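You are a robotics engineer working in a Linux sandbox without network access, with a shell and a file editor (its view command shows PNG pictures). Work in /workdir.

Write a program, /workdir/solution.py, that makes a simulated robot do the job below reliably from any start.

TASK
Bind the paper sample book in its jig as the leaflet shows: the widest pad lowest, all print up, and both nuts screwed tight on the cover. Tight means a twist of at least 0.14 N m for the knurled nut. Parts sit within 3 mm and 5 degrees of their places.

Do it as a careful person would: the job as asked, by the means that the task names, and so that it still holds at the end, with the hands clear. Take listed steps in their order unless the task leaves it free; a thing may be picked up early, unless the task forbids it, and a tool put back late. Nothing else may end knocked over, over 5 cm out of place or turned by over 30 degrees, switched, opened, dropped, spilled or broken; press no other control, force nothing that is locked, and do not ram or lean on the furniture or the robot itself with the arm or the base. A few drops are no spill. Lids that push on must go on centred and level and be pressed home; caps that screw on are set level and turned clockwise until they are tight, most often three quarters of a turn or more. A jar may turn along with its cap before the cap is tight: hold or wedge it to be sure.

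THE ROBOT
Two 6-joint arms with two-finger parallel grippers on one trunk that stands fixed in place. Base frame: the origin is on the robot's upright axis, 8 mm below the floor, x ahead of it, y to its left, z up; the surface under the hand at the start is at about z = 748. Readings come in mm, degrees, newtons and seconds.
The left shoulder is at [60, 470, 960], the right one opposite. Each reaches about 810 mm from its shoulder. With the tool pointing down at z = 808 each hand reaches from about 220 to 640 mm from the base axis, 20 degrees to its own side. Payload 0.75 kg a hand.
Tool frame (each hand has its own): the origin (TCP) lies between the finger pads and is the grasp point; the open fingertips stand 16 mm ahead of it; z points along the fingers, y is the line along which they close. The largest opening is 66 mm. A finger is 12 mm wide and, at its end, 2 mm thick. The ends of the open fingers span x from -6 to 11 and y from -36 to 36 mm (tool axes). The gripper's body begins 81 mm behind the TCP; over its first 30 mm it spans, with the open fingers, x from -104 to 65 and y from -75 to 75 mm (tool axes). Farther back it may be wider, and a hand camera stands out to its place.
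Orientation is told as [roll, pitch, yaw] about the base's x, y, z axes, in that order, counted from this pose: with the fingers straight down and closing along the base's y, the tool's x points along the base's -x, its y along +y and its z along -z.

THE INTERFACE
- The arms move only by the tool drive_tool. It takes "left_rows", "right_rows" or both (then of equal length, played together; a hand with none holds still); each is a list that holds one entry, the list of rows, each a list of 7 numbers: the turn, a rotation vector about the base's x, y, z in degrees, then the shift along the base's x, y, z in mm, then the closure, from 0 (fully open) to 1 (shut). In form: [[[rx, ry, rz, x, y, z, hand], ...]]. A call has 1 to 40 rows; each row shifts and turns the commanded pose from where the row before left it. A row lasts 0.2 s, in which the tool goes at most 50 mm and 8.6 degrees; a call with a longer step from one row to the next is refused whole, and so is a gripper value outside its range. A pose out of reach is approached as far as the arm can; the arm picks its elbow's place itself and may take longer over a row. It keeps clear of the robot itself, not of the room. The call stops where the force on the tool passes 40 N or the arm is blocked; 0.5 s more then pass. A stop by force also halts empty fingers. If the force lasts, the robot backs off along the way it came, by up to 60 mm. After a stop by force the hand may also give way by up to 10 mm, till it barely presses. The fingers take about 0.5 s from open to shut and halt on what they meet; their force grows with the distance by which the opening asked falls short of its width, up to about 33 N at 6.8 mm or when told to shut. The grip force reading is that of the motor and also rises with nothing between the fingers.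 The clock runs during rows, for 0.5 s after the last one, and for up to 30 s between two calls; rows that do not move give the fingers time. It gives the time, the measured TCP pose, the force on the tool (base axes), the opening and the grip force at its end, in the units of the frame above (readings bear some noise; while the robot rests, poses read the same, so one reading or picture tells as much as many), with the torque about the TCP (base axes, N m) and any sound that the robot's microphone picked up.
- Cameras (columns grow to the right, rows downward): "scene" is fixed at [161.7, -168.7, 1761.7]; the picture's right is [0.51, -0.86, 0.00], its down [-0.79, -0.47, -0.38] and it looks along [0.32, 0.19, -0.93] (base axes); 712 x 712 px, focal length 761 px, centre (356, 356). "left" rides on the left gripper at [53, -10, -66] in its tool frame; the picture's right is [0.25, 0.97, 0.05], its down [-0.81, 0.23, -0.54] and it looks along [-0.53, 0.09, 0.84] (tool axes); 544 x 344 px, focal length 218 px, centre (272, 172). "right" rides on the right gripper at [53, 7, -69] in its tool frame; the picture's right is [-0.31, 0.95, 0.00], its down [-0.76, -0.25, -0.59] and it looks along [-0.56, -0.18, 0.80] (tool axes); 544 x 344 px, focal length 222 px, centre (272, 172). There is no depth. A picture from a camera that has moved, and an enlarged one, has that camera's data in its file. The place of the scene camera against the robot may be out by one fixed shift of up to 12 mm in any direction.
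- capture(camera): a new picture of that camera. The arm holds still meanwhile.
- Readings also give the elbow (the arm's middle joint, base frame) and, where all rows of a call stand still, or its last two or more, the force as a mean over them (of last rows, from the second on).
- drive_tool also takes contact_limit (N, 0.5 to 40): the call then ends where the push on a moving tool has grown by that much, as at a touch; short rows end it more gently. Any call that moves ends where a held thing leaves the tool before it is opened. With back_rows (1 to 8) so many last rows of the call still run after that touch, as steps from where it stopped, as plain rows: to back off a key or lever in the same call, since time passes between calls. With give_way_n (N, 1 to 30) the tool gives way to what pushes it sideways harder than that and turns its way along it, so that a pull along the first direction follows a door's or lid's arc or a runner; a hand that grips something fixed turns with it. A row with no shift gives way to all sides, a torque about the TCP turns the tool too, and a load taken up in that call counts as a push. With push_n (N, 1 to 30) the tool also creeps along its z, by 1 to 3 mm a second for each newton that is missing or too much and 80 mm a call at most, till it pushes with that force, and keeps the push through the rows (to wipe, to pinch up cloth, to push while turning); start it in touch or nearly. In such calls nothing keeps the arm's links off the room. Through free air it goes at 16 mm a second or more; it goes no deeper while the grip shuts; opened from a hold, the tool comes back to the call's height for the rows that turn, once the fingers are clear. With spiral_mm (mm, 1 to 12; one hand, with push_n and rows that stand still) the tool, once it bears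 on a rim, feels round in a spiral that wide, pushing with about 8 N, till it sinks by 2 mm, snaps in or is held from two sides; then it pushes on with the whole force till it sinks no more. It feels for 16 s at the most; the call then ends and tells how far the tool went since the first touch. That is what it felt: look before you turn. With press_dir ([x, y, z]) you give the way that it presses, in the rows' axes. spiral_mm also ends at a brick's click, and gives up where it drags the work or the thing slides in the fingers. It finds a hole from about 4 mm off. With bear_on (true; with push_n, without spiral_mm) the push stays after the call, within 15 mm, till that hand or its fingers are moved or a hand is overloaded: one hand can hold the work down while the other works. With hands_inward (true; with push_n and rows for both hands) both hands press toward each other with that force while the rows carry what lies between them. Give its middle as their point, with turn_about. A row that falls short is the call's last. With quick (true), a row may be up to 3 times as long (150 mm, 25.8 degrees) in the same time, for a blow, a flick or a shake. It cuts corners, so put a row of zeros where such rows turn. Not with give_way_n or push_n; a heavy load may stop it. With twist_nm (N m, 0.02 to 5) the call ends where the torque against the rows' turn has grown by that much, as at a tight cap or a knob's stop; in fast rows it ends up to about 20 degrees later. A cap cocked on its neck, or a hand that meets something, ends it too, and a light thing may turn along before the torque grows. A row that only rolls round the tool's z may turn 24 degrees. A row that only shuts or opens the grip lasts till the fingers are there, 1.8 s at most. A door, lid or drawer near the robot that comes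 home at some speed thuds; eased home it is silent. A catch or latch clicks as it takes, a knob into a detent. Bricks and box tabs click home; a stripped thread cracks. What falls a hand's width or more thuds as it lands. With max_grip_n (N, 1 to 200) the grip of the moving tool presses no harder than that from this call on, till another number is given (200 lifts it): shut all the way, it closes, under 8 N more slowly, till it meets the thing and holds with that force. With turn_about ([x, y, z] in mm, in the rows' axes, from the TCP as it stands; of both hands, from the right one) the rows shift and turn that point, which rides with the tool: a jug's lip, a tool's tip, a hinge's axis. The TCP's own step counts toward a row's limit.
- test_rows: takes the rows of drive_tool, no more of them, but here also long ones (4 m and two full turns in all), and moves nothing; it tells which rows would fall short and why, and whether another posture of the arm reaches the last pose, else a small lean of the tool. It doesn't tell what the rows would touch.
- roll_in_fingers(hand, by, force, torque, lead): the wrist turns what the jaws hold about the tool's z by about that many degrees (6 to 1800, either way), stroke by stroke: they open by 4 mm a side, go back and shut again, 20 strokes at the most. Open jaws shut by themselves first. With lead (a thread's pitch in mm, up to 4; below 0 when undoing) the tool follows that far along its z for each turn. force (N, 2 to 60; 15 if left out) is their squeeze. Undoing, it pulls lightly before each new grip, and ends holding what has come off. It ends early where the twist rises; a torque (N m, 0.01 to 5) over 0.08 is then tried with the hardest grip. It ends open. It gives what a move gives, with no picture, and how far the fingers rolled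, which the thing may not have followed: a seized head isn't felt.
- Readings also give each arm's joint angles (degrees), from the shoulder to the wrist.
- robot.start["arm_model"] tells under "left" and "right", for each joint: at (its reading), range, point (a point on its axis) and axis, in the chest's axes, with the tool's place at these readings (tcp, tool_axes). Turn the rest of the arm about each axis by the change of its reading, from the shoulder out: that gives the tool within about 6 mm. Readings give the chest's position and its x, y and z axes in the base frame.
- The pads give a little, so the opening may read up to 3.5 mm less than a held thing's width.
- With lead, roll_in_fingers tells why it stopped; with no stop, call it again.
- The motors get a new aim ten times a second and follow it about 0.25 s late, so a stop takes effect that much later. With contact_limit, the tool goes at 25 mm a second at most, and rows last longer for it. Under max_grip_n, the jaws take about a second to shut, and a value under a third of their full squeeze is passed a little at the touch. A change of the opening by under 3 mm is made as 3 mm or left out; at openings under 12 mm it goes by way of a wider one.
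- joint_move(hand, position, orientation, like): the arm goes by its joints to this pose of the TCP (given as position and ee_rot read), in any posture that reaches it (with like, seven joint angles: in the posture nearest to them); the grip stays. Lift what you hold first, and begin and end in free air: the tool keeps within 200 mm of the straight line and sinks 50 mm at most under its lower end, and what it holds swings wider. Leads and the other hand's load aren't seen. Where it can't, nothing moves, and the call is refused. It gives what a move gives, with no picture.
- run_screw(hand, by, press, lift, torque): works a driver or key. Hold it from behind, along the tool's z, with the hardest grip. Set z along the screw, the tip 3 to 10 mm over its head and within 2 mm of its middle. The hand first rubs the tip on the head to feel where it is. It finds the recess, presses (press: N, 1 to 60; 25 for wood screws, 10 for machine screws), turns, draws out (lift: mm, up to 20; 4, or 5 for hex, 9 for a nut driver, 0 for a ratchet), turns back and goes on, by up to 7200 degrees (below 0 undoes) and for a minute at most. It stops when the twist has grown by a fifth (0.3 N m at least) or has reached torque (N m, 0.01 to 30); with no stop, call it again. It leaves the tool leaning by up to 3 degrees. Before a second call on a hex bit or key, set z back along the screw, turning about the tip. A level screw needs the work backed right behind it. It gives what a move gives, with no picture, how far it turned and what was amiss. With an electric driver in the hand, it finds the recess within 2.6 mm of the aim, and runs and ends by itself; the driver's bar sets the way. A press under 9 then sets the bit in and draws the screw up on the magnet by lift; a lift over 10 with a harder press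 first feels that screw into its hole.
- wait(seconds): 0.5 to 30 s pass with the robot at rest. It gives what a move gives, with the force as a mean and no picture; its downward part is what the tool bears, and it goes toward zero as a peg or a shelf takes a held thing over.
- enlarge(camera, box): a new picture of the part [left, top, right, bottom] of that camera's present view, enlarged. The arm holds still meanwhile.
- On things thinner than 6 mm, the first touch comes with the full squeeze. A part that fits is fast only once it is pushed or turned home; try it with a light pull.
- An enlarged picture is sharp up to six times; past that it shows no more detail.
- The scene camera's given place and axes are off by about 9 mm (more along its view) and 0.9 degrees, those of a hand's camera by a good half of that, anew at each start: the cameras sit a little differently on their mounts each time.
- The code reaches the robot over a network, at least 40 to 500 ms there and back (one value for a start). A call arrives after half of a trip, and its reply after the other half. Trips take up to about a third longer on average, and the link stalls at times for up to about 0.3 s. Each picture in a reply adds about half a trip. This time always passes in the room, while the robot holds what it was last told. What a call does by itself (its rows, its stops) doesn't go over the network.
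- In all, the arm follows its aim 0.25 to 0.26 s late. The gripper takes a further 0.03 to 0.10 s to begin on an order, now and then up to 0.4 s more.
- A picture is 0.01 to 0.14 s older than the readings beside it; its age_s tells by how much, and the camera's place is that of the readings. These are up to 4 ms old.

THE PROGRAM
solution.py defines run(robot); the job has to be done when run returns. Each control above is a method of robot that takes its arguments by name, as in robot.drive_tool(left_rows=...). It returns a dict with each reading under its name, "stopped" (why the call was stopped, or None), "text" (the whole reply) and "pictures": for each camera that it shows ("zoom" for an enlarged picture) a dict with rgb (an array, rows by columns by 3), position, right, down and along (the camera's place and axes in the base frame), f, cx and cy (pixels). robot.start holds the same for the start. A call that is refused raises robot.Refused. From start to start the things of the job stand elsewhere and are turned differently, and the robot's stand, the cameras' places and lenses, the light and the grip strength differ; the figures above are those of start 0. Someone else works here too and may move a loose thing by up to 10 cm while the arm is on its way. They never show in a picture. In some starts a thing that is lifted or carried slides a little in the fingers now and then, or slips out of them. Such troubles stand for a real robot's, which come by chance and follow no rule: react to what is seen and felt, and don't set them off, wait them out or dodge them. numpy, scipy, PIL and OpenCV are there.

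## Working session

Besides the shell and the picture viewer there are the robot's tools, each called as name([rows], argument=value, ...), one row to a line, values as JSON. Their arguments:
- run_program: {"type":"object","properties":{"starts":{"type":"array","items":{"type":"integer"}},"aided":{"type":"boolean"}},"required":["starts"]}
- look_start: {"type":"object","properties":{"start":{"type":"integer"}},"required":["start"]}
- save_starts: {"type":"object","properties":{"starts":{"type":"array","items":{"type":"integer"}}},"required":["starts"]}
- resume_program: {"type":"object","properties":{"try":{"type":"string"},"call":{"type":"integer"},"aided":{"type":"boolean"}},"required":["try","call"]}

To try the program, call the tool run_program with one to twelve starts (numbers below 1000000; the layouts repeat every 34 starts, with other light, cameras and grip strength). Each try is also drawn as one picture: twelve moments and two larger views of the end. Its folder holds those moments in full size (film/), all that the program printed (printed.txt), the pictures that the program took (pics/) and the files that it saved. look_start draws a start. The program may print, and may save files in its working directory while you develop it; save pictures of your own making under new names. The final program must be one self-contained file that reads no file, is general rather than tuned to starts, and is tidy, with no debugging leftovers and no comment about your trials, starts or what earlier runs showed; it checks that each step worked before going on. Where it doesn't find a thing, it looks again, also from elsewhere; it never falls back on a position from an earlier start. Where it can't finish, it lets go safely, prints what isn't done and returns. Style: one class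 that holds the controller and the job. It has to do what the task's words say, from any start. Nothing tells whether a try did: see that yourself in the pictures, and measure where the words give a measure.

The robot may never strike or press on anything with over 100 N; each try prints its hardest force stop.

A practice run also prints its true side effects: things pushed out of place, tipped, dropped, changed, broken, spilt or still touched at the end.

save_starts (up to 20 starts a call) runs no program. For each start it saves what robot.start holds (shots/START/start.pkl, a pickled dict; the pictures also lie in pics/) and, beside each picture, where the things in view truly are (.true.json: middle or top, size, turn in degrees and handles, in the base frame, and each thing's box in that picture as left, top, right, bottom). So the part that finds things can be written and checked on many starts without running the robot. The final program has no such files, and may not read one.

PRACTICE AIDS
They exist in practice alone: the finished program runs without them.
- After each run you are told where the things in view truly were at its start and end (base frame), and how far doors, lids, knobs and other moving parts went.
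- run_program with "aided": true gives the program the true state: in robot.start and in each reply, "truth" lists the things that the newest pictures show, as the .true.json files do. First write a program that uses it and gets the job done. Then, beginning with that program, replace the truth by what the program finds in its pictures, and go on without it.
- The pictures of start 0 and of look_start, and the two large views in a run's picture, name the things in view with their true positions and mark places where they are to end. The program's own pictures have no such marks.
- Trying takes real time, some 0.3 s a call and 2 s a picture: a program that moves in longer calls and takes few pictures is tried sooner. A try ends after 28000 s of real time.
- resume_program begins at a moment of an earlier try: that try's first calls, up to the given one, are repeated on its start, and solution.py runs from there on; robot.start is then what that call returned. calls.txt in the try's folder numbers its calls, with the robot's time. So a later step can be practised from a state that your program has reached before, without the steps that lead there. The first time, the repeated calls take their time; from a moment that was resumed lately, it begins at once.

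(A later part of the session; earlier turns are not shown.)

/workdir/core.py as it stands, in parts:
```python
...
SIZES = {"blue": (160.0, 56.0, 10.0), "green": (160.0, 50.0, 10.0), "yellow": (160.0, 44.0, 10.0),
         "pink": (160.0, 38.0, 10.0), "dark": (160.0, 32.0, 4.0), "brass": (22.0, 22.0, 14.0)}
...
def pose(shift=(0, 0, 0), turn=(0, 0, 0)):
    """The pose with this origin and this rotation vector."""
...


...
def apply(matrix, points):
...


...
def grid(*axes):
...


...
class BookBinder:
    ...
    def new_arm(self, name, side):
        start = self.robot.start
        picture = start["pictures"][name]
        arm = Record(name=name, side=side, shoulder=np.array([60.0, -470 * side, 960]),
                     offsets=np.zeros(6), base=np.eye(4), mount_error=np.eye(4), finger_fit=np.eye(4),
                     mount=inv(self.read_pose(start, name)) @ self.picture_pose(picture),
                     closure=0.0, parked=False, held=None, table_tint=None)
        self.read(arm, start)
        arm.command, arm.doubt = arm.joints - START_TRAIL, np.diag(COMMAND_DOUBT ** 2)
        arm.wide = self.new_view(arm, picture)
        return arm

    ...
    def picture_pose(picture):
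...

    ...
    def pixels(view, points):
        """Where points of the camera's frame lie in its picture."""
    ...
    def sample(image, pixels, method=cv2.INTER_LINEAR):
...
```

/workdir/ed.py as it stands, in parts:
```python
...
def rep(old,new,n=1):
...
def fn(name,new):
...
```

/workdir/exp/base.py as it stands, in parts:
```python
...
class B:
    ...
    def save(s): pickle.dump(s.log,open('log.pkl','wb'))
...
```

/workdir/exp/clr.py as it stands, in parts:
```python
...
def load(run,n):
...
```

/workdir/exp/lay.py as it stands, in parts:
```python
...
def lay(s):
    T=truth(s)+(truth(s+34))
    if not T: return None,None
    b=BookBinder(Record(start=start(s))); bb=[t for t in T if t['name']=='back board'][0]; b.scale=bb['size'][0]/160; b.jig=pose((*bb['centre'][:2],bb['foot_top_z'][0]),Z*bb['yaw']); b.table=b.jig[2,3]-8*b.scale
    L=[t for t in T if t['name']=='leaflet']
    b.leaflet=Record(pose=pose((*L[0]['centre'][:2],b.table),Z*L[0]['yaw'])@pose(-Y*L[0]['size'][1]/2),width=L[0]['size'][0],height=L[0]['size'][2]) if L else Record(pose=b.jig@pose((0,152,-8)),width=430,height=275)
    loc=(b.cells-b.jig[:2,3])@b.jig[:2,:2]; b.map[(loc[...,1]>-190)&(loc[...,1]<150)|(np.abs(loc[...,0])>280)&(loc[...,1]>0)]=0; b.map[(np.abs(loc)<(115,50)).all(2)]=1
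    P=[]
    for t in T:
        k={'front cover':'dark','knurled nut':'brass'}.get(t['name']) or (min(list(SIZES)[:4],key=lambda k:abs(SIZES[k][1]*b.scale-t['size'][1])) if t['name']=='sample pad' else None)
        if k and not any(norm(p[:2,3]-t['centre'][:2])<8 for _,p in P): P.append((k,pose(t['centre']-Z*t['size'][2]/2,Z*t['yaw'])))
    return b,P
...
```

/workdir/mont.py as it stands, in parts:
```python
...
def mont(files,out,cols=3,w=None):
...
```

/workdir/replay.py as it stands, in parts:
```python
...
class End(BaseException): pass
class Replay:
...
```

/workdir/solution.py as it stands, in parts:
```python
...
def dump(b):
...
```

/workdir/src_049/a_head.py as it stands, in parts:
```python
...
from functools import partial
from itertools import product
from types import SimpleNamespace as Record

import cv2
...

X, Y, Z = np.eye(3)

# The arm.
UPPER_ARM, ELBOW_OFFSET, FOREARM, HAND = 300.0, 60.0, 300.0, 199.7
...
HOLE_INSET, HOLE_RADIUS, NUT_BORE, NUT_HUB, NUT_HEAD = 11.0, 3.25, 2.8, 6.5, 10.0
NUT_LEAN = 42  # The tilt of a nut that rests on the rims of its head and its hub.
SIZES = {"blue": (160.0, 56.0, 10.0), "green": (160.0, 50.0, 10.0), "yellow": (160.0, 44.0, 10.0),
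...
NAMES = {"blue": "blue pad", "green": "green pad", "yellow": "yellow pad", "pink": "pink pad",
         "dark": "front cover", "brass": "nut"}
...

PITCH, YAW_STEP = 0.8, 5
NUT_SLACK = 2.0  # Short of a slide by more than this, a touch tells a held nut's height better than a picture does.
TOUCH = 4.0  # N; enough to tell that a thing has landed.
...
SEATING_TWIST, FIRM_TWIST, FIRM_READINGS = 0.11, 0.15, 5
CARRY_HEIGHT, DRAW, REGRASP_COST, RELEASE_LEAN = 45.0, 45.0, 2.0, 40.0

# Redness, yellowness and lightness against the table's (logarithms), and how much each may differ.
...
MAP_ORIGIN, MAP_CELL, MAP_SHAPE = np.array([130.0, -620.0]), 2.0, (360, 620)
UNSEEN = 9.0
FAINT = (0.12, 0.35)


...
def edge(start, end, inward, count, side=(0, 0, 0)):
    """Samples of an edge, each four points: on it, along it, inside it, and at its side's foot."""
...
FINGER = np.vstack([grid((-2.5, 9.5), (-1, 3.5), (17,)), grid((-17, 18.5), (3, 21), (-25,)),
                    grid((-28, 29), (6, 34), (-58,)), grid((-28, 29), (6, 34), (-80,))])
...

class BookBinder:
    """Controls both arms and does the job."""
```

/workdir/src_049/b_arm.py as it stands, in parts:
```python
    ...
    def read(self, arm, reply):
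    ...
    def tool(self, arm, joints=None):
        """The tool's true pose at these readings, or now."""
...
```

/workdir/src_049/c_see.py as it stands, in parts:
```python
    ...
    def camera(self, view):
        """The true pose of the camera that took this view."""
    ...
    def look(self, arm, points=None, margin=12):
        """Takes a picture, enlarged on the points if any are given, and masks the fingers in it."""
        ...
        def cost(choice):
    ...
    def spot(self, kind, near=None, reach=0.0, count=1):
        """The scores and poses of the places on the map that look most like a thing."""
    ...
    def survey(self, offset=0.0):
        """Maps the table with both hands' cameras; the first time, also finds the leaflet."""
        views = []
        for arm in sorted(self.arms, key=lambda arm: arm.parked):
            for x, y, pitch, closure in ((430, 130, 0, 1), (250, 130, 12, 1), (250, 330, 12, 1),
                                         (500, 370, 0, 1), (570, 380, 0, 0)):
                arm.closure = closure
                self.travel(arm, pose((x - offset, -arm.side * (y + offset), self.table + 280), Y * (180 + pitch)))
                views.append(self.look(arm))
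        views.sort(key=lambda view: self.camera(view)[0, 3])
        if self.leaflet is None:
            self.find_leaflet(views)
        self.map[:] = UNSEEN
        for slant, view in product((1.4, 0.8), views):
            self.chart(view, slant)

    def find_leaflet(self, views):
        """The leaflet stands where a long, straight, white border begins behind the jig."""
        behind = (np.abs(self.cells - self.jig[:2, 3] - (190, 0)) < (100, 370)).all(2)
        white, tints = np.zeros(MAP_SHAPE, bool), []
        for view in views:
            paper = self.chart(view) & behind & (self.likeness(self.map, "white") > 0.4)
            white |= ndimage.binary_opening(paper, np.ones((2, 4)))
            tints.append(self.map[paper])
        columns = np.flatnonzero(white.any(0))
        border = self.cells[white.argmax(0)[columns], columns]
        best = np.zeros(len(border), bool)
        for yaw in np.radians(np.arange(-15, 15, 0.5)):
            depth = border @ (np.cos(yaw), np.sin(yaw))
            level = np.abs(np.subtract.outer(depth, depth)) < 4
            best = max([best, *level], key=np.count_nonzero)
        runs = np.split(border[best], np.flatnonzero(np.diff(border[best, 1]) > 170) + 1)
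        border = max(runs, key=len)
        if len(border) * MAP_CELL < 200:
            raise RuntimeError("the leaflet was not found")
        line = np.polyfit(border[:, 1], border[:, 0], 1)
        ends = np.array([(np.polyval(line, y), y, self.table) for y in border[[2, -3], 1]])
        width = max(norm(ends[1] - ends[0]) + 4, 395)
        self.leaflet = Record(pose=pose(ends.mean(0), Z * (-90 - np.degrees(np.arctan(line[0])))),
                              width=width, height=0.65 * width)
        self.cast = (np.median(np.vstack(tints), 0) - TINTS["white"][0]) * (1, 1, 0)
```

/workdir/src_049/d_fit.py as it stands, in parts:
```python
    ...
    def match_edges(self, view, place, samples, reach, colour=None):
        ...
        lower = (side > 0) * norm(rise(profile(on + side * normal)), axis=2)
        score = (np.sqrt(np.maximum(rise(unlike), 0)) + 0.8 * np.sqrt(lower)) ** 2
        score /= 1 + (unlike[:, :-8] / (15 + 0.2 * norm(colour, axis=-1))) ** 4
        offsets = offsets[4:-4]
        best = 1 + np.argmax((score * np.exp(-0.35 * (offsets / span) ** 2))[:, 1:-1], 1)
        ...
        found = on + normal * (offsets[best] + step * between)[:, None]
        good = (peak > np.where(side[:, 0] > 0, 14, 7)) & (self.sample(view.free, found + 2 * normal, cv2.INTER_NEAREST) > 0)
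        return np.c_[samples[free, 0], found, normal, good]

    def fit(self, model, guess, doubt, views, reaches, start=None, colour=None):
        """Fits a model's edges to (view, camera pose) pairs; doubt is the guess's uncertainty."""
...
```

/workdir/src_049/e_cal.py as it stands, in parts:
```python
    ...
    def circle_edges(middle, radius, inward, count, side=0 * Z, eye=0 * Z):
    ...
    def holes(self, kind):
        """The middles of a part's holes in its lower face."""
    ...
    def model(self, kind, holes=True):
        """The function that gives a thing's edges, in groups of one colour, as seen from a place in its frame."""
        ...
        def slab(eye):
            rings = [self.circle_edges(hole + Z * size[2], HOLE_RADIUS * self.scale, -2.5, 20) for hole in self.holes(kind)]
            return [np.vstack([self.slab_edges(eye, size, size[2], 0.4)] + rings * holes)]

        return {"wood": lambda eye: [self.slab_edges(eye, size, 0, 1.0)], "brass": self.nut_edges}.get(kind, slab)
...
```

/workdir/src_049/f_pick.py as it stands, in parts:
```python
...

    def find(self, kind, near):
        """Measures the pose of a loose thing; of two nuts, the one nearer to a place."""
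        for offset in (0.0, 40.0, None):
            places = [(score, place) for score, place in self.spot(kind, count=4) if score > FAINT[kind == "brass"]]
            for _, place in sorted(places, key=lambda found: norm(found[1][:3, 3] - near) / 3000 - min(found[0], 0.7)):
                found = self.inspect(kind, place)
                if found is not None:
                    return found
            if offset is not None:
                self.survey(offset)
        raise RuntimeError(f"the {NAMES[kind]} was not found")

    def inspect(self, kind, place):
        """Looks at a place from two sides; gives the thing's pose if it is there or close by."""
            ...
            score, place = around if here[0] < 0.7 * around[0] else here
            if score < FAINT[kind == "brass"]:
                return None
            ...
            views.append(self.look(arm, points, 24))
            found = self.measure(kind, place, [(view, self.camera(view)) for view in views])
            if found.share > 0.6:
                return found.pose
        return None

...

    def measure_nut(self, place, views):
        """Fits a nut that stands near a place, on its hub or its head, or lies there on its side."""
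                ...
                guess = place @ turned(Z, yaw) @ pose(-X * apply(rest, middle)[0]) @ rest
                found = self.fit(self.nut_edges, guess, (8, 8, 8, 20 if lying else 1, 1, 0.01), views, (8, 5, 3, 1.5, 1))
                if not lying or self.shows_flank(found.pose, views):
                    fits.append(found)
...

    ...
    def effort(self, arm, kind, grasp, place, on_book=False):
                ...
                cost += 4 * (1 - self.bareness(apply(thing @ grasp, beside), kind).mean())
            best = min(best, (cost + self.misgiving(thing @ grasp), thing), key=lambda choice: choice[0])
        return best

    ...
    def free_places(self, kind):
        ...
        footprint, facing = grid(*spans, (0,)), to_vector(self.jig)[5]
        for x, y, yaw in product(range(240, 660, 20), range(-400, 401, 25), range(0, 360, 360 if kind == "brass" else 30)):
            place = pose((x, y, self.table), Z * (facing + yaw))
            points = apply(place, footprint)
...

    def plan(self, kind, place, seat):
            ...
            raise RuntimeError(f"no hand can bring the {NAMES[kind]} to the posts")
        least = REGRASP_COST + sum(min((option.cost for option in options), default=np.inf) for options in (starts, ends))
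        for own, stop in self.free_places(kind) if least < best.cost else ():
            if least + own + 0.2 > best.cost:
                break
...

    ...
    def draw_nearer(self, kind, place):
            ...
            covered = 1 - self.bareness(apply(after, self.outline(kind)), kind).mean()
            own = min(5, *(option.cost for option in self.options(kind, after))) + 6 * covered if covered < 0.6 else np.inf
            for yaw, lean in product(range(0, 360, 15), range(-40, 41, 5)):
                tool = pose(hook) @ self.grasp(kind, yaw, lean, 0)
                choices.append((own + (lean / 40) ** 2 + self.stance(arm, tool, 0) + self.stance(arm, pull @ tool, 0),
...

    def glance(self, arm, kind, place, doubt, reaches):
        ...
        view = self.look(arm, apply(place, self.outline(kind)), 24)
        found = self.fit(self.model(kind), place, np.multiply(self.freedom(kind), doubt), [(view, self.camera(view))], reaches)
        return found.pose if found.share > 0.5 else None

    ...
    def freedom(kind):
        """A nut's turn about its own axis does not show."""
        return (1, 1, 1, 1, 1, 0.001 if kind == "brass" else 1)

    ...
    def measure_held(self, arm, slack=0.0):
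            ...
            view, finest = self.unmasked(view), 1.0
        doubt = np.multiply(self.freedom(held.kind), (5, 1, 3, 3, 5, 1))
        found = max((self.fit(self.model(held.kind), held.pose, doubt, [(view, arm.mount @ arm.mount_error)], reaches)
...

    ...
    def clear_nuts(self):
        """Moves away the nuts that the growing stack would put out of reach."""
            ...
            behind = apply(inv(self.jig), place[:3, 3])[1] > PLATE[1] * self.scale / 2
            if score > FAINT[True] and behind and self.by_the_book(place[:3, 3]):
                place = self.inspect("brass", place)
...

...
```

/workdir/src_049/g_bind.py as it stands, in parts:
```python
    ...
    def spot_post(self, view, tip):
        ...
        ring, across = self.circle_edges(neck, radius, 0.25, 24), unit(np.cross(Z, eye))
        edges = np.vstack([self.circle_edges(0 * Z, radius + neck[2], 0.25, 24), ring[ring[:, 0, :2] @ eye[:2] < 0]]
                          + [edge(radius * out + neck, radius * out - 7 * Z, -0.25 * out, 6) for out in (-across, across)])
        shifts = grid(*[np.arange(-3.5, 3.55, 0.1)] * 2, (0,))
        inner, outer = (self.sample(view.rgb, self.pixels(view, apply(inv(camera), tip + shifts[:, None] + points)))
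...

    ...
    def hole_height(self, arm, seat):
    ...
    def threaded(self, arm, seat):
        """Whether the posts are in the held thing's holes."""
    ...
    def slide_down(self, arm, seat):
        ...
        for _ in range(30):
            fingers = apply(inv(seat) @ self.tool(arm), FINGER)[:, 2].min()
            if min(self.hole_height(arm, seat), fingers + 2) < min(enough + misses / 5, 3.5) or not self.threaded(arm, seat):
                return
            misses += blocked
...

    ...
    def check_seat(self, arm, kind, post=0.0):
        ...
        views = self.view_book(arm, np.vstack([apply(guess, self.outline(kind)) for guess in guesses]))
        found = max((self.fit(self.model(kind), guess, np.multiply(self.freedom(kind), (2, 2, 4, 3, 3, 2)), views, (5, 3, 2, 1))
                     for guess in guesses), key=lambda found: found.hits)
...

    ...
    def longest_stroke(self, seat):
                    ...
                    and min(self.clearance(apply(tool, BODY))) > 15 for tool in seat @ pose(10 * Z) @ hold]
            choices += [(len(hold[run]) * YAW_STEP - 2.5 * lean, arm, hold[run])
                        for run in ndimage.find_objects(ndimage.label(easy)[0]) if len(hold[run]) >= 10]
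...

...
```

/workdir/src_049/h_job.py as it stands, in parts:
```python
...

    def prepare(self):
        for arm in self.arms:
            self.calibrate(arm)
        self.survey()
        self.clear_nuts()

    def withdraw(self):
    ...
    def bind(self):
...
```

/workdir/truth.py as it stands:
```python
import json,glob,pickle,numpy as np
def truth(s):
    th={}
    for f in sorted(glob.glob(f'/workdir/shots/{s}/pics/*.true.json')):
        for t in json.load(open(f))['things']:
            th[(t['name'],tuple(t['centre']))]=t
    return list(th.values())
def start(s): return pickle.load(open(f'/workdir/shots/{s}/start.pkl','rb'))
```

View /workdir/pics/a.png

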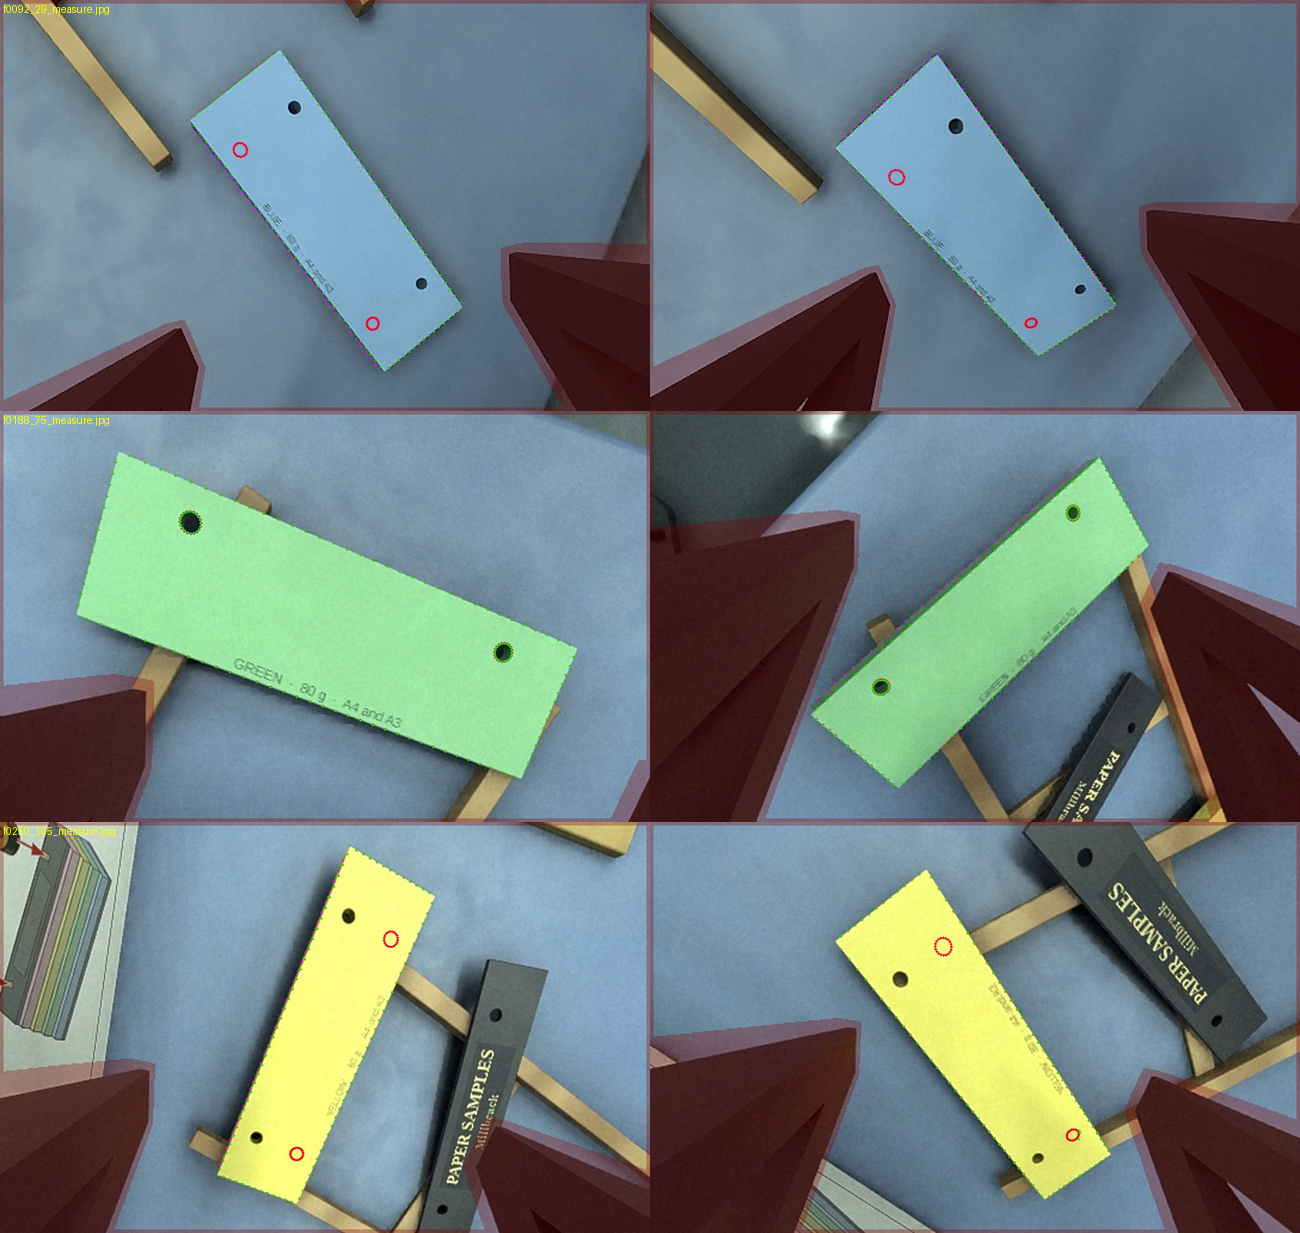

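```bash
cd /workdir && cat > exp/prn.py <<'E'
"""prn.py tag run... : replays runs till the cover is on and dumps the views of each measured part"""
import sys,os,pickle,numpy as np
sys.path.insert(0,'/workdir')
from replay import Replay,End
import importlib.util
sp=importlib.util.spec_from_file_location('C','/tmp/core049.py'); C=importlib.util.module_from_spec(sp); sp.loader.exec_module(C)
for run in sys.argv[1:]:
    out=[]; r=Replay(os.path.abspath(run)); b=C.BookBinder(r)
    m=b.measure
    def measure(kind,place,views):
        f=m(kind,place,views)
        if kind!='brass' and f.share>.6: out.append(dict(kind=kind,pose=f.pose,scale=b.scale,n=r.i,views=[(dict(rgb=v.rgb.astype(np.uint8),free=v.free,focal=v.focal,centre=v.centre),c) for v,c in views]))
        return f
    b.measure=measure
    def fasten(p): raise End('done')
    b.fasten=fasten
    try: b.bind()
    except End as e: print(run,e,len(out),flush=True)
    pickle.dump(out,open('/tmp/prn_%s.pkl'%os.path.basename(run),'wb'))
E
cat src_049/[a-z]_*.py > /tmp/core049.py
R=(runs/049_*); (OMP_NUM_THREADS=1 timeout 570 python3 exp/prn.py ${R[@]:0:6} & OMP_NUM_THREADS=1 timeout 570 python3 exp/prn.py ${R[@]:6:6}; wait)
```

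```text
runs/049_start222 done 5
runs/049_start223 done 6
runs/049_start201 done 7
runs/049_start224 done 7
runs/049_start217 done 9
runs/049_start225 done 5
runs/049_start218 done 8
runs/049_start226 done 6
runs/049_start219 done 7
runs/049_start227 done 6
runs/049_start220 done 6
runs/049_start221 done 7
```

```bash
cd /workdir && cat > exp/prn2.py <<'E'
import glob,pickle,sys
sys.path.insert(0,'/workdir')
from core import *
from PIL import Image
b=BookBinder.__new__(BookBinder)
D=[d for f in sorted(glob.glob('/tmp/prn_*.pkl')) for d in pickle.load(open(f,'rb'))]
ims=[]
for k in list(SIZES)[:5]:
    A=[]
    for d in D:
        if d['kind']!=k: continue
        v,c=d['views'][1]; v=Record(**v)
        P=grid(np.arange(-60,60,.125),np.arange(SIZES[k][1]/2,-SIZES[k][1]/2-2,-.125)[(0 if k=='dark' else -112):],(SIZES[k][2],))
        A.append(b.sample(v.rgb.astype(np.float32),b.pixels(v,apply(inv(c)@d['pose'],P*d['scale'])).reshape(960,-1,2)).transpose(1,0,2))
    ims.append(np.median(A,0))
Image.fromarray(np.vstack(ims).astype(np.uint8)).save('pics/a.png')
E
python3 exp/prn2.py
```

```text
(no output)
```

View /workdir/pics/a.png

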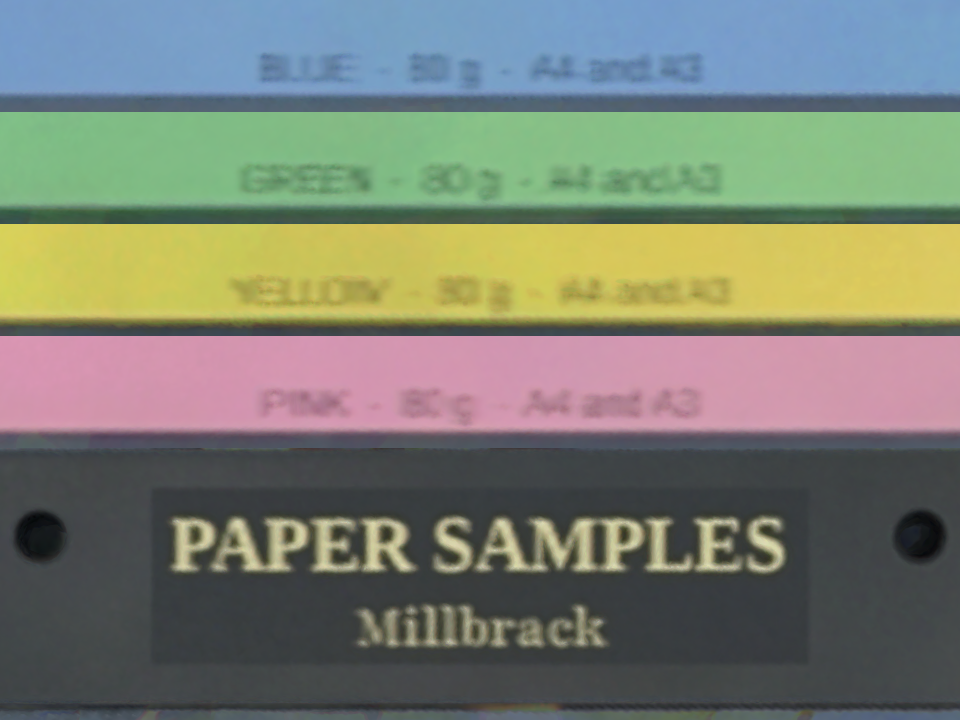

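```bash
cd /workdir && cat > exp/prn3.py <<'E'
import glob,pickle,sys
sys.path.insert(0,'/workdir')
from core import *
np.set_printoptions(precision=1,suppress=True,linewidth=200)
b=BookBinder.__new__(BookBinder)
D=[d for f in sorted(glob.glob('/tmp/prn_*.pkl')) for d in pickle.load(open(f,'rb'))]
def rough(d,y,view):
    v,c=view; v=Record(**v); k=d['kind']
    P=grid(np.arange(-30,30,.5),(y-1,y,y+1),(SIZES[k][2],)).reshape(-1,3,3)
    sp=b.pixels(v,apply(inv(c)@d['pose'],P*d['scale']))
    L=b.sample(v.rgb.astype(np.float32),sp).mean((1,2))
    return np.median(np.abs(L[4:]-L[:-4])),np.percentile(np.abs(L[8:]-L[:-8]),70)
for k in list(SIZES)[:5]:
    w=SIZES[k][1]/2
    R=np.array([[[rough(d,y,v) for y in (4 if k=='dark' else 3.3-w,w-3.3,3.3-w if k=='dark' else 9-w)] for v in d['views']] for d in D if d['kind']==k])
    for m in (0,1):
        Q=R[...,m]
        print(k,m,'text',np.sort(Q[:,:,0].max(1))[:4],'blank',np.sort(Q[:,:,1:].max((1,2)))[-4:],'ratio',np.sort((Q[:,:,0]/(Q[:,:,1]+.5)).max(1))[:5],'null',np.sort((Q[:,:,2]/(Q[:,:,1]+.5)).max(1))[-4:])
E
python3 exp/prn3.py
```

```text
blue 0 text [5.1 7.8 8.2 8.2] blank [1.1 1.1 1.1 1.2] ratio [4.5 5.1 6.1 6.3 6.4] null [0.7 0.8 0.8 0.9]
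blue 1 text [12.7 14.9 17.5 17.5] blank [2.3 2.4 2.7 3.2] ratio [7.3 7.6 7.7 7.9 8.5] null [0.8 0.9 0.9 1. ]
green 0 text [6.2 7.2 7.6 7.7] blank [1.4 1.5 1.5 2. ] ratio [4.2 4.5 5.6 5.8 6.6] null [0.8 0.8 0.8 1. ]
green 1 text [12.4 12.6 12.7 13.8] blank [2.6 2.8 3.2 3.3] ratio [4.7 5.4 5.8 7.3 7.5] null [0.9 1.  1.3 1.4]
yellow 0 text [5.5 6.9 7.1 7.3] blank [1.5 1.5 1.5 1.9] ratio [3.1 3.9 4.8 4.8 5.6] null [0.7 0.7 0.9 1. ]
yellow 1 text [11.6 13.8 14.8 15.3] blank [2.9 3.4 3.7 4.4] ratio [4.8 6.  6.5 6.8 7.5] null [0.9 1.  1.  1.1]
pink 0 text [5.  6.1 6.8 7.8] blank [1.2 1.3 1.4 1.7] ratio [3.5 5.6 6.  6.3 6.4] null [0.8 0.8 0.8 1. ]
pink 1 text [12.5 12.5 14.8 16. ] blank [2.7 2.8 3.2 5.5] ratio [5.  7.  7.  7.2 8.1] null [0.9 1.  1.  1.7]
dark 0 text [45.8 50.5 52.9 53.4] blank [1.1 1.3 1.4 1.5] ratio [26.6 29.3 35.7 37.8 46.3] null [0.8 0.8 0.8 0.8]
dark 1 text [69.3 70.5 73.2 74.8] blank [2.1 2.2 2.5 2.8] ratio [25.3 30.  32.2 34.6 35.9] null [0.9 0.9 0.9 0.9]
```

```bash
cd /workdir && cat > exp/flips.py <<'E'
import glob,pickle,re
n=0;drops=[]
for d in sorted(glob.glob('runs/0*')):
    try: R=pickle.load(open(d+'/rec.pkl','rb'))
    except Exception: continue
    if len(R)<300: continue
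    n+=1; seen={}
    for i,(name,k,r) in enumerate(R):
        s=r.get('stopped')
        if s and ('left the' in str(s) or 'slip' in str(s) or 'leav' in str(s) or 'lost' in str(s)):
            side='left' if 'left_rows' in k else 'right'
            j=i-1
            while side+'_opening' not in R[j][2]: j-=1
            drops.append((d[5:],i,round(R[j][2][side+'_opening']),round(r[side+'_position'][2]),str(s)[:40]))
        for t in r.get('truth') or []:
            if t['name'] in('sample pad','front cover') and t.get('tilt',0)>35: seen.setdefault((t['name'],t['size'][1]),(i,t['tilt'],t['centre']))
    if seen: print(d,seen)
print(n,len(drops)); print([x[:4] for x in drops]); print(set(x[4] for x in drops))
E
python3 exp/flips.py
```

```text
runs/030_start1 {('sample pad', 52.0): (495, 49, [468.0, -43.0, 769.0]), ('sample pad', 47.0): (495, 49, [478.0, -43.0, 772.0]), ('sample pad', 41.0): (495, 49, [487.0, -43.0, 776.0]), ('sample pad', 35.0): (495, 49, [496.0, -45.0, 780.0]), ('front cover', 30.0): (495, 49, [502.0, -45.0, 782.0])}
runs/037_start9 {('sample pad', 48.0): (188, 38, [533.0, 195.0, 754.0])}
runs/040_start22 {('sample pad', 52.0): (507, 90, [530.0, 48.0, 768.0]), ('sample pad', 46.0): (507, 90, [540.0, 48.0, 766.0]), ('sample pad', 41.0): (507, 90, [550.0, 48.0, 763.0]), ('sample pad', 35.0): (507, 90, [559.0, 47.0, 760.0]), ('front cover', 30.0): (507, 90, [567.0, 47.0, 757.0])}
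runs/041_start9 {('sample pad', 48.0): (184, 37, [534.0, 195.0, 754.0])}
runs/044_start9 {('sample pad', 48.0): (186, 38, [541.0, 194.0, 754.0])}
runs/047_start203 {('sample pad', 47.0): (198, 38, [420.0, 70.0, 844.0]), ('sample pad', 41.0): (296, 38, [479.0, 126.0, 849.0])}
100 49
[('021_start1', 334, 34, 820), ('021_start7', 326, 36, 806), ('024_start2', 201, 18, 821), ('024_start2', 225, 18, 819), ('024_start2', 248, 14, 817), ('026_start7', 158, 20, 815), ('030_start4', 185, 45, 789), ('033_start10', 245, 40, 828), ('033_start11', 102, 55, 805), ('033_start13', 189, 47, 810), ('033_start14', 100, 52, 806), ('033_start14', 387, 35, 798), ('033_start17', 101, 54, 795), ('033_start17', 344, 36, 833), ('033_start33', 470, 19, 813), ('033_start4', 234, 45, 784), ('037_start1', 382, 28, 814), ('037_start1', 526, 19, 834), ('037_start30', 423, 30, 806), ('037_start30', 493, 20, 803), ('037_start30', 929, 20, 802), ('040_start15', 254, 42, 814), ('040_start22', 507, 19, 822), ('040_start22', 549, 19, 812), ('041_start20', 258, 40, 828), ('041_start20', 425, 29, 817), ('041_start20', 450, 29, 854), ('041_start22', 303, 40, 810), ('041_start30', 227, 47, 808), ('041_start30', 277, 47, 806), ('041_start30', 362, 42, 800), ('044_start20', 271, 40, 805), ('044_start20', 538, 19, 808), ('044_start22', 135, 51, 837), ('044_start22', 848, 19, 841), ('044_start30', 241, 47, 808), ('044_start30', 351, 42, 805), ('044_start30', 486, 35, 796), ('044_start33', 427, 29, 856), ('047_start201', 275, 43, 834), ('047_start201', 567, 20, 822), ('047_start208', 165, 45, 798), ('047_start209', 145, 54, 826), ('047_start209', 957, 20, 804), ('049_start217', 163, 47, 809), ('049_start217', 375, 35, 829), ('049_start220', 289, 43, 811), ('049_start221', 146, 54, 790), ('049_start227', 290, 34, 804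)]
{'stopped in row 3 (left hand): the held t', 'stopped in row 5 (left hand): the held t', 'stopped in row 7 (right hand): the held ', 'stopped in row 6 (left hand): the held t', 'stopped in row 8 (right hand): the held ', 'stopped in row 14 (right hand): the held', 'stopped in row 7 (left hand): the held t', 'stopped in row 3 (right hand): the held ', 'stopped in row 20 (left hand): the held ', 'stopped in row 5 (right hand): the held ', 'stopped in row 9 (left hand): the held t', 'stopped in row 24 (right hand): the held', 'stopped in row 6 (right hand): the held ', 'stopped in row 12 (right hand): the held', 'stopped in row 10 (right hand): the held'}
```

```bash
cd /workdir && cat > exp/leaf.py <<'E'
import sys; sys.path.insert(0,'/workdir')
from truth import *
from core import *
import mont
ims=[]
for s in [*range(36),40,41,42,56,64,65,68,76]:
    L=[t for t in truth(s) if t['name']=='leaflet']
    if not L: continue
    t=L[0]; p=start(s)['pictures']['scene']; C=BookBinder.picture_pose(p); w=t['size'][0]
    F=pose((*t['centre'][:2],t['foot_top_z'][0]),Z*t['yaw'])@pose(-Y*t['size'][1]/2,X*60)
    P=grid(np.linspace(.3*w,-.02*w,200),np.linspace(-.52*w,.2*w,450),(0,))[:,[1,0,2]]
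    Q=apply(inv(C)@F,P); px=(Q[:,:2]/Q[:,2:]*p['f']+(p['cx'],p['cy'])).reshape(200,450,2).astype(np.float32)
    im=cv2.remap(np.asarray(p['rgb']),px,None,cv2.INTER_CUBIC); cv2.putText(im,str(s),(400,20),0,.7,(255,0,0),2)
    ims.append(((im.mean(2)>.6*np.percentile(im,90)).mean(),im))
ims.sort(key=lambda x:-x[0]); mont.mont([i for _,i in ims[:15]],'pics/a.png',3)
E
python3 exp/leaf.py; head -5 runs/049_start217/calls.txt; sed -n 162,165p runs/049_start217/calls.txt | cut -c1-250
```

```text
1 4.5 s drive_tool
2 7.8 s drive_tool
3 8.0 s capture
4 12.2 s drive_tool
5 12.4 s capture
162 307.6 s drive_tool
163 310.2 s drive_tool
164 311.5 s drive_tool
165 313.0 s drive_tool
```

View /workdir/pics/a.png

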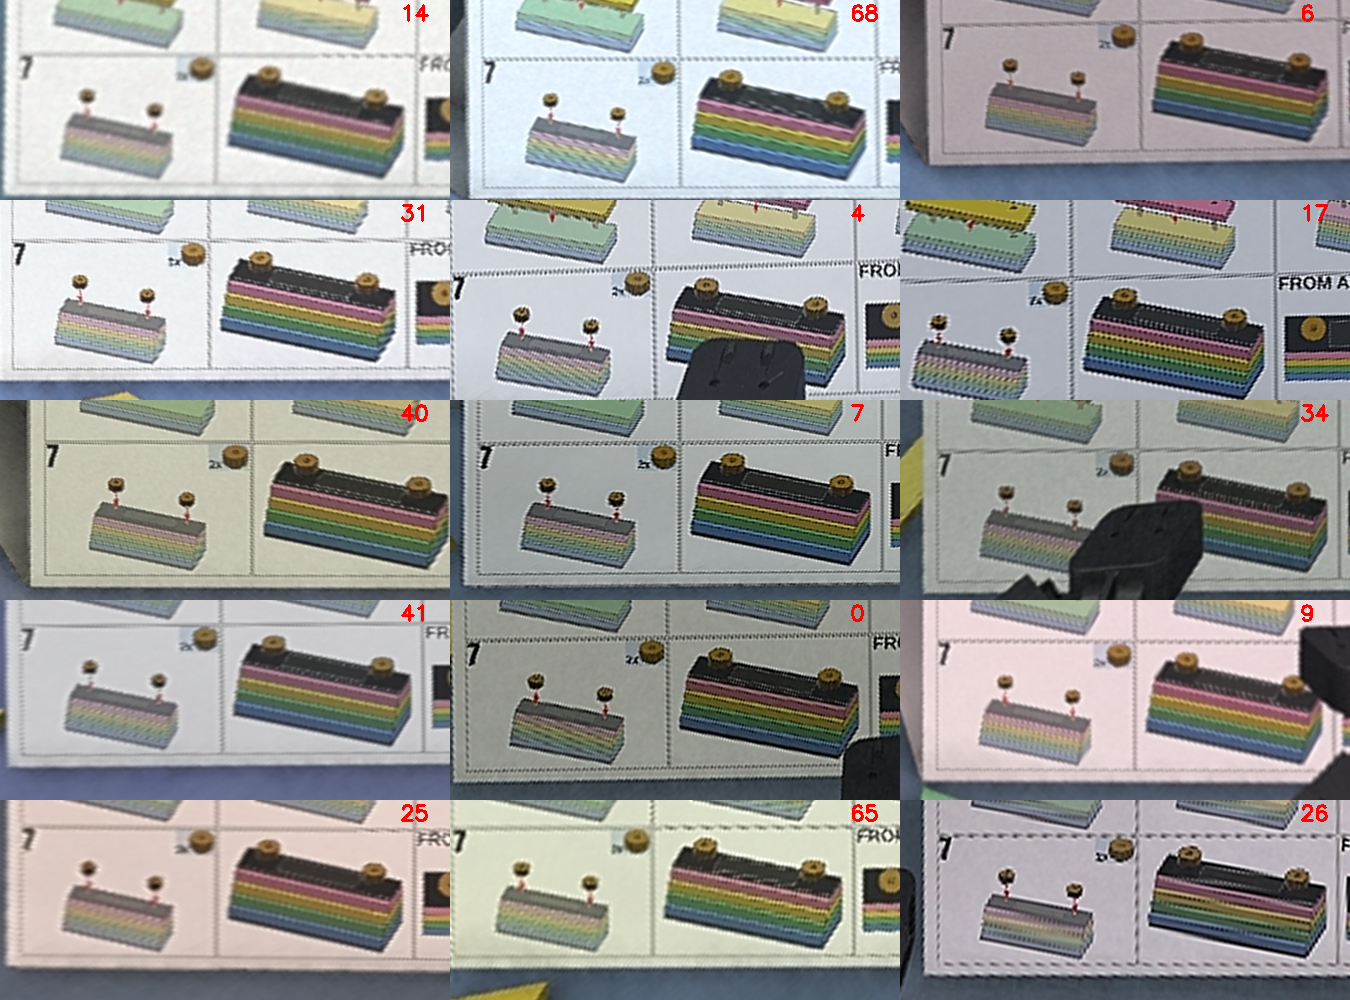

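```bash
cd /workdir && python3 - <<'E'
from truth import *
import cv2,itertools
G=[]
for s in range(34):
    T=[t for t in truth(s) if t['name'] in('sample pad','front cover','knurled nut','back board')]
    for a,b in itertools.combinations(T,2):
        R=lambda t,g:((t['centre'][0],t['centre'][1]),(t['size'][0]+g,t['size'][1]+g),t['yaw'])
        g=next((g for g in range(-20,40,2) if cv2.rotatedRectangleIntersection(R(a,g),R(b,g))[0]),99)
        if g<16: G.append((g,s,a['name'][:6],a['size'][1],a['tilt'],b['name'][:6],b['size'][1],b['tilt']))
for g in sorted(G): print(g)
E
awk 'length>120{print FILENAME": "FNR": "length}' src/*.py
```

```text
(-10, 18, 'sample', 49.0, 9, 'knurle', 22.0, 0)
(-6, 18, 'sample', 49.0, 9, 'knurle', 22.0, 0)
(2, 1, 'sample', 41.0, 0, 'front ', 30.0, 0)
(4, 6, 'sample', 49.0, 6, 'sample', 43.0, 0)
(8, 13, 'sample', 54.0, 0, 'knurle', 21.0, 0)
(8, 21, 'sample', 48.0, 7, 'front ', 31.0, 5)
(10, 10, 'sample', 47.0, 0, 'front ', 30.0, 7)
(14, 6, 'sample', 55.0, 7, 'front ', 31.0, 5)
(14, 11, 'sample', 50.0, 7, 'front ', 32.0, 0)
(14, 22, 'sample', 35.0, 0, 'knurle', 20.0, 0)
src/d_fit.py: 53: 125
src/e_cal.py: 73: 124
src/f_pick.py: 55: 121
src/f_pick.py: 132: 123
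src/f_pick.py: 152: 122
src/f_pick.py: 204: 123
src/f_pick.py: 224: 127
src/g_bind.py: 27: 123
src/g_bind.py: 135: 125
src/g_bind.py: 165: 128
```

```bash
cd /workdir && cat ed.py && python3 - <<'E'
from ed import *
# constants
rep('''UNSEEN = 9.0
FAINT = (0.12, 0.35)
''','''UNSEEN = 9.0  # The tint of a cell that no picture has shown.
# A place on the map that scores less than this for a thing is not worth a closer look.
FAINT = {kind: 0.35 if kind == "brass" else 0.12 for kind in SIZES}
SURVEY_OFFSETS = (0.0, 40.0)  # By how much the viewpoints are shifted when the table is searched again.
''')
rep('''NUT_LEAN = 42  #''','''TEXT_INSET, TITLE_Y = 3.3, 4.0  # A pad's text runs along its front edge, the cover's title near its middle.
NUT_LEAN = 42  #''')
rep('''PITCH, YAW_STEP = 0.8, 5
''','''# The work.
PITCH, YAW_STEP = 0.8, 5  # The thread's pitch, and the steps in which a nut's turn is planned.
''')
rep('''CARRY_HEIGHT, DRAW, REGRASP_COST, RELEASE_LEAN = 45.0, 45.0, 2.0, 40.0
''','''CARRY_HEIGHT = 45.0
DRAW = 45.0  # How far a thing is drawn in at a time.
REGRASP_COST = 2.0
RELEASE_LEAN = 40.0  # How far a hand may lean when it lays a nut down.
''')
rep('''class BookBinder:
    """Controls both arms and does the job."""
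''','''class BookBinder:
    """Controls both arms and does the job. The scale and the table's height are rough until the jig is measured."""
''')
fn('find','''    def find(self, kind, near):
        """Measures the pose of a loose thing; of two nuts, the one nearer to a place."""
        for offset in (*SURVEY_OFFSETS, None):
            places = [(norm(place[:3, 3] - near) / 3000 - min(score, 0.7), place)
                      for score, place in self.spot(kind, count=4) if score > FAINT[kind]]
            for _, place in sorted(places, key=COST):
                found = self.inspect(kind, place)
                if found is not None:
                    return found
            if offset is not None:
                self.survey(offset)
        raise RuntimeError("no loose nut was found" if kind == "brass" else f"no {NAMES[kind]} was found print up")
''')
rep('''if score < FAINT[kind == "brass"]:''','''if score < FAINT[kind]:''')
rep('''FAINT[True]''','''FAINT["brass"]''')
rep('''            found = self.measure(kind, place, [(view, self.camera(view)) for view in views])
            if found.share > 0.6:
''','''            views = [(view, self.camera(view)) for view in views]
            found = self.measure(kind, place, views)
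            if found.share > 0.6 and (kind == "brass" or self.shows_print(kind, found.pose, views)):
''')
rep('''    def measure_nut(self, place, views):''','''    def shows_print(self, kind, place, views):
        """Whether a view shows a part's face much rougher where its print belongs than along its back edge."""
        def roughness(view, camera, y):
            strip = grid(np.arange(-30, 30, 0.5), (y - 1, y, y + 1), SIZES[kind][2:]).reshape(-1, 3, 3) * self.scale
            shades = self.sample(view.rgb, self.pixels(view, apply(inv(camera) @ place, strip))).mean((1, 2))
            return np.percentile(np.abs(shades[8:] - shades[:-8]), 70)

        back = SIZES[kind][1] / 2 - TEXT_INSET
        line = TITLE_Y if kind == "dark" else -back
        return any(roughness(*view, line) > min(2 * roughness(*view, back) + 1, 8) for view in views)

    def measure_nut(self, place, views):''')
rep('''from itertools import product
''','''from itertools import product
from operator import itemgetter
''')
rep('''X, Y, Z = np.eye(3)
''','''X, Y, Z = np.eye(3)
COST = itemgetter(0)  # Ranks choices that begin with their cost.
''')
import glob,re
for f in glob.glob('src/*.py'):
    s=open(f).read(); open(f,'w').write(s.replace('key=lambda choice: choice[0]','key=COST'))
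rep('''            choices += [(len(hold[run]) * YAW_STEP - 2.5 * lean, arm, hold[run])''','''            choices += [(2.5 * lean - len(hold[run]) * YAW_STEP, arm, hold[run])''')
rep('''return max(choices, key=COST)[1:]''','''return min(choices, key=COST)[1:]''')
# leaflet: look again
rep('''        """Maps the table with both hands' cameras; the first time, also finds the leaflet."""''','''        """Maps the table with both hands' cameras, and looks for the leaflet if that is not known yet."""''')
rep('''        runs = np.split(border[best], np.flatnonzero(np.diff(border[best, 1]) > 170) + 1)
        border = max(runs, key=len)
        if len(border) * MAP_CELL < 200:
            raise RuntimeError("the leaflet was not found")
''','''        border = max(np.split(border[best], np.flatnonzero(np.diff(border[best, 1]) > 170) + 1), key=len)
        if len(border) * MAP_CELL < 200:
            return
''')
rep('''        self.survey()
        self.clear_nuts()
''','''        for offset in SURVEY_OFFSETS:
            if self.leaflet is None:
                self.survey(offset)
        if self.leaflet is None:
            raise RuntimeError("the leaflet was not found")
        self.clear_nuts()
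''')
rep('''    def prepare(self):
''','''    def prepare(self):
        """Calibrates both arms against the jig, maps the table and makes room behind the jig."""
''')
# long lines
rep('''        good = (peak > np.where(side[:, 0] > 0, 14, 7)) & (self.sample(view.free, found + 2 * normal, cv2.INTER_NEAREST) > 0)
''','''        good = peak > np.where(side[:, 0] > 0, 14, 7)
        good &= self.sample(view.free, found + 2 * normal, cv2.INTER_NEAREST) > 0
''')
rep('''            rings = [self.circle_edges(hole + Z * size[2], HOLE_RADIUS * self.scale, -2.5, 20) for hole in self.holes(kind)]
''','''            rings = [self.circle_edges(hole + Z * size[2], HOLE_RADIUS * self.scale, -2.5, 20)
                     for hole in self.holes(kind)]
''')
rep('''                found = self.fit(self.nut_edges, guess, (8, 8, 8, 20 if lying else 1, 1, 0.01), views, (8, 5, 3, 1.5, 1))
''','''                doubt = (8, 8, 8, 20 if lying else 1, 1, 0.01)
                found = self.fit(self.nut_edges, guess, doubt, views, (8, 5, 3, 1.5, 1))
''')
rep('''        for x, y, yaw in product(range(240, 660, 20), range(-400, 401, 25), range(0, 360, 360 if kind == "brass" else 30)):
''','''        yaws = (0,) if kind == "brass" else range(0, 360, 30)
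        for x, y, yaw in product(range(240, 660, 20), range(-400, 401, 25), yaws):
''')
rep('''        least = REGRASP_COST + sum(min((option.cost for option in options), default=np.inf) for options in (starts, ends))
''','''        least = REGRASP_COST + sum(min((option.cost for option in options), default=np.inf)
                                   for options in (starts, ends))
''')
rep('''            own = min(5, *(option.cost for option in self.options(kind, after))) + 6 * covered if covered < 0.6 else np.inf
''','''            own = min(5, *(option.cost for option in self.options(kind, after)))
            own += 6 * covered if covered < 0.6 else np.inf
''')
rep('''        found = self.fit(self.model(kind), place, np.multiply(self.freedom(kind), doubt), [(view, self.camera(view))], reaches)
''','''        found = self.fit(self.model(kind), place, self.freedom(kind) * doubt, [(view, self.camera(view))], reaches)
''')
rep('''        return (1, 1, 1, 1, 1, 0.001 if kind == "brass" else 1)''','''        return np.array([1, 1, 1, 1, 1, 0.001 if kind == "brass" else 1])''')
rep('''np.multiply(self.freedom(held.kind), (5, 1, 3, 3, 5, 1))''','''self.freedom(held.kind) * (5, 1, 3, 3, 5, 1)''')
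rep('''np.multiply(self.freedom(kind), (2, 2, 4, 3, 3, 2))''','''self.freedom(kind) * (2, 2, 4, 3, 3, 2)''')
rep('''        edges = np.vstack([self.circle_edges(0 * Z, radius + neck[2], 0.25, 24), ring[ring[:, 0, :2] @ eye[:2] < 0]]
                          + [edge(radius * out + neck, radius * out - 7 * Z, -0.25 * out, 6) for out in (-across, across)])
''','''        top = self.circle_edges(0 * Z, radius + neck[2], 0.25, 24)
        sides = [edge(radius * out + neck, radius * out - 7 * Z, -0.25 * out, 6) for out in (-across, across)]
        edges = np.vstack([top, ring[ring[:, 0, :2] @ eye[:2] < 0], *sides])
''')
rep('''            fingers = apply(inv(seat) @ self.tool(arm), FINGER)[:, 2].min()
            if min(self.hole_height(arm, seat), fingers + 2) < min(enough + misses / 5, 3.5) or not self.threaded(arm, seat):
''','''            left = min(self.hole_height(arm, seat), apply(inv(seat) @ self.tool(arm), FINGER)[:, 2].min() + 2)
            if left < min(enough + misses / 5, 3.5) or not self.threaded(arm, seat):
''')
E
awk 'length>120{print FILENAME": "FNR": "length}' src/*.py; grep -h '!!' runs/049_*/log.txt | head -2 | cut -c1-400; grep -h '!!' runs/04[0-9]_*/log.txt | sed -E 's/[0-9]+/N/g' | cut -c1-160 | sort | uniq -c | sort -rn | head
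```

```text
import glob
def rep(old,new,n=1):
    hit=[f for f in glob.glob('/workdir/src/*') if old in open(f).read()]
    assert len(hit)==1 and (n is None or open(hit[0]).read().count(old)==n),(old,hit)
    s=open(hit[0]).read(); open(hit[0],'w').write(s.replace(old,new))
def fn(name,new):
    "replace a whole method (with decorators) by new text"
    import re
    for f in glob.glob('/workdir/src/*.py'):
        s=open(f).read(); m=re.search(r'(    @\w+\n)?    def '+name+r'\(.*?\n(?=\n*(    @|    def |    # ----|def |\Z))',s,re.S) if False else None
        L=s.split('\n'); i=[k for k,l in enumerate(L) if l.startswith('    def '+name+'(')]
        if not i: continue
        a=i[0]; b=a+1
        if L[a-1].startswith('    @'): a-=1
        while b<len(L) and (L[b]=='' or L[b].startswith('     ')): b+=1
        tail=L[b:] or ['']
        open(f,'w').write('\n'.join(L[:a]+(new.strip('\n').split('\n')+[''] if new.strip() else [])+([''] if tail[0].startswith('def') else [])+tail)); return
    raise KeyError(name)
   !! 163 drive_tool stopped in row 7 (left hand): the held thing left the tool; the commanded pose is now the measured one []
   !! 375 drive_tool stopped in row 8 (right hand): the held thing left the tool; the commanded pose is now the measured one []
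     18    !! N drive_tool stopped in row N (left hand): the held thing left the tool; the commanded pose is now the measured one []
     10    !! N drive_tool stopped in row N (right hand): the held thing left the tool; the commanded pose is now the measured one []
      2    !! N drive_tool None ['heard: thud']
      1    !! N roll_in_fingers it turns too hard, or the strokes slip, at about N.N N m ['fingers rolled: N.N', 'strokes: N', 'stopped: it turns too hard, or the strok
      1    !! N roll_in_fingers None ['fingers rolled: N.N', 'strokes: N']
      1    !! N drive_tool None ['left hand out of reach, approached as far as the arm can: row N (row N: joint N at its end (N is at the shoulder); short by N.N mm and
      1    !! N drive_tool None ["left hand out of reach, approached as far as the arm can: row N (row N: the arm would meet the robot's body; short by N.N mm and N.N d
```

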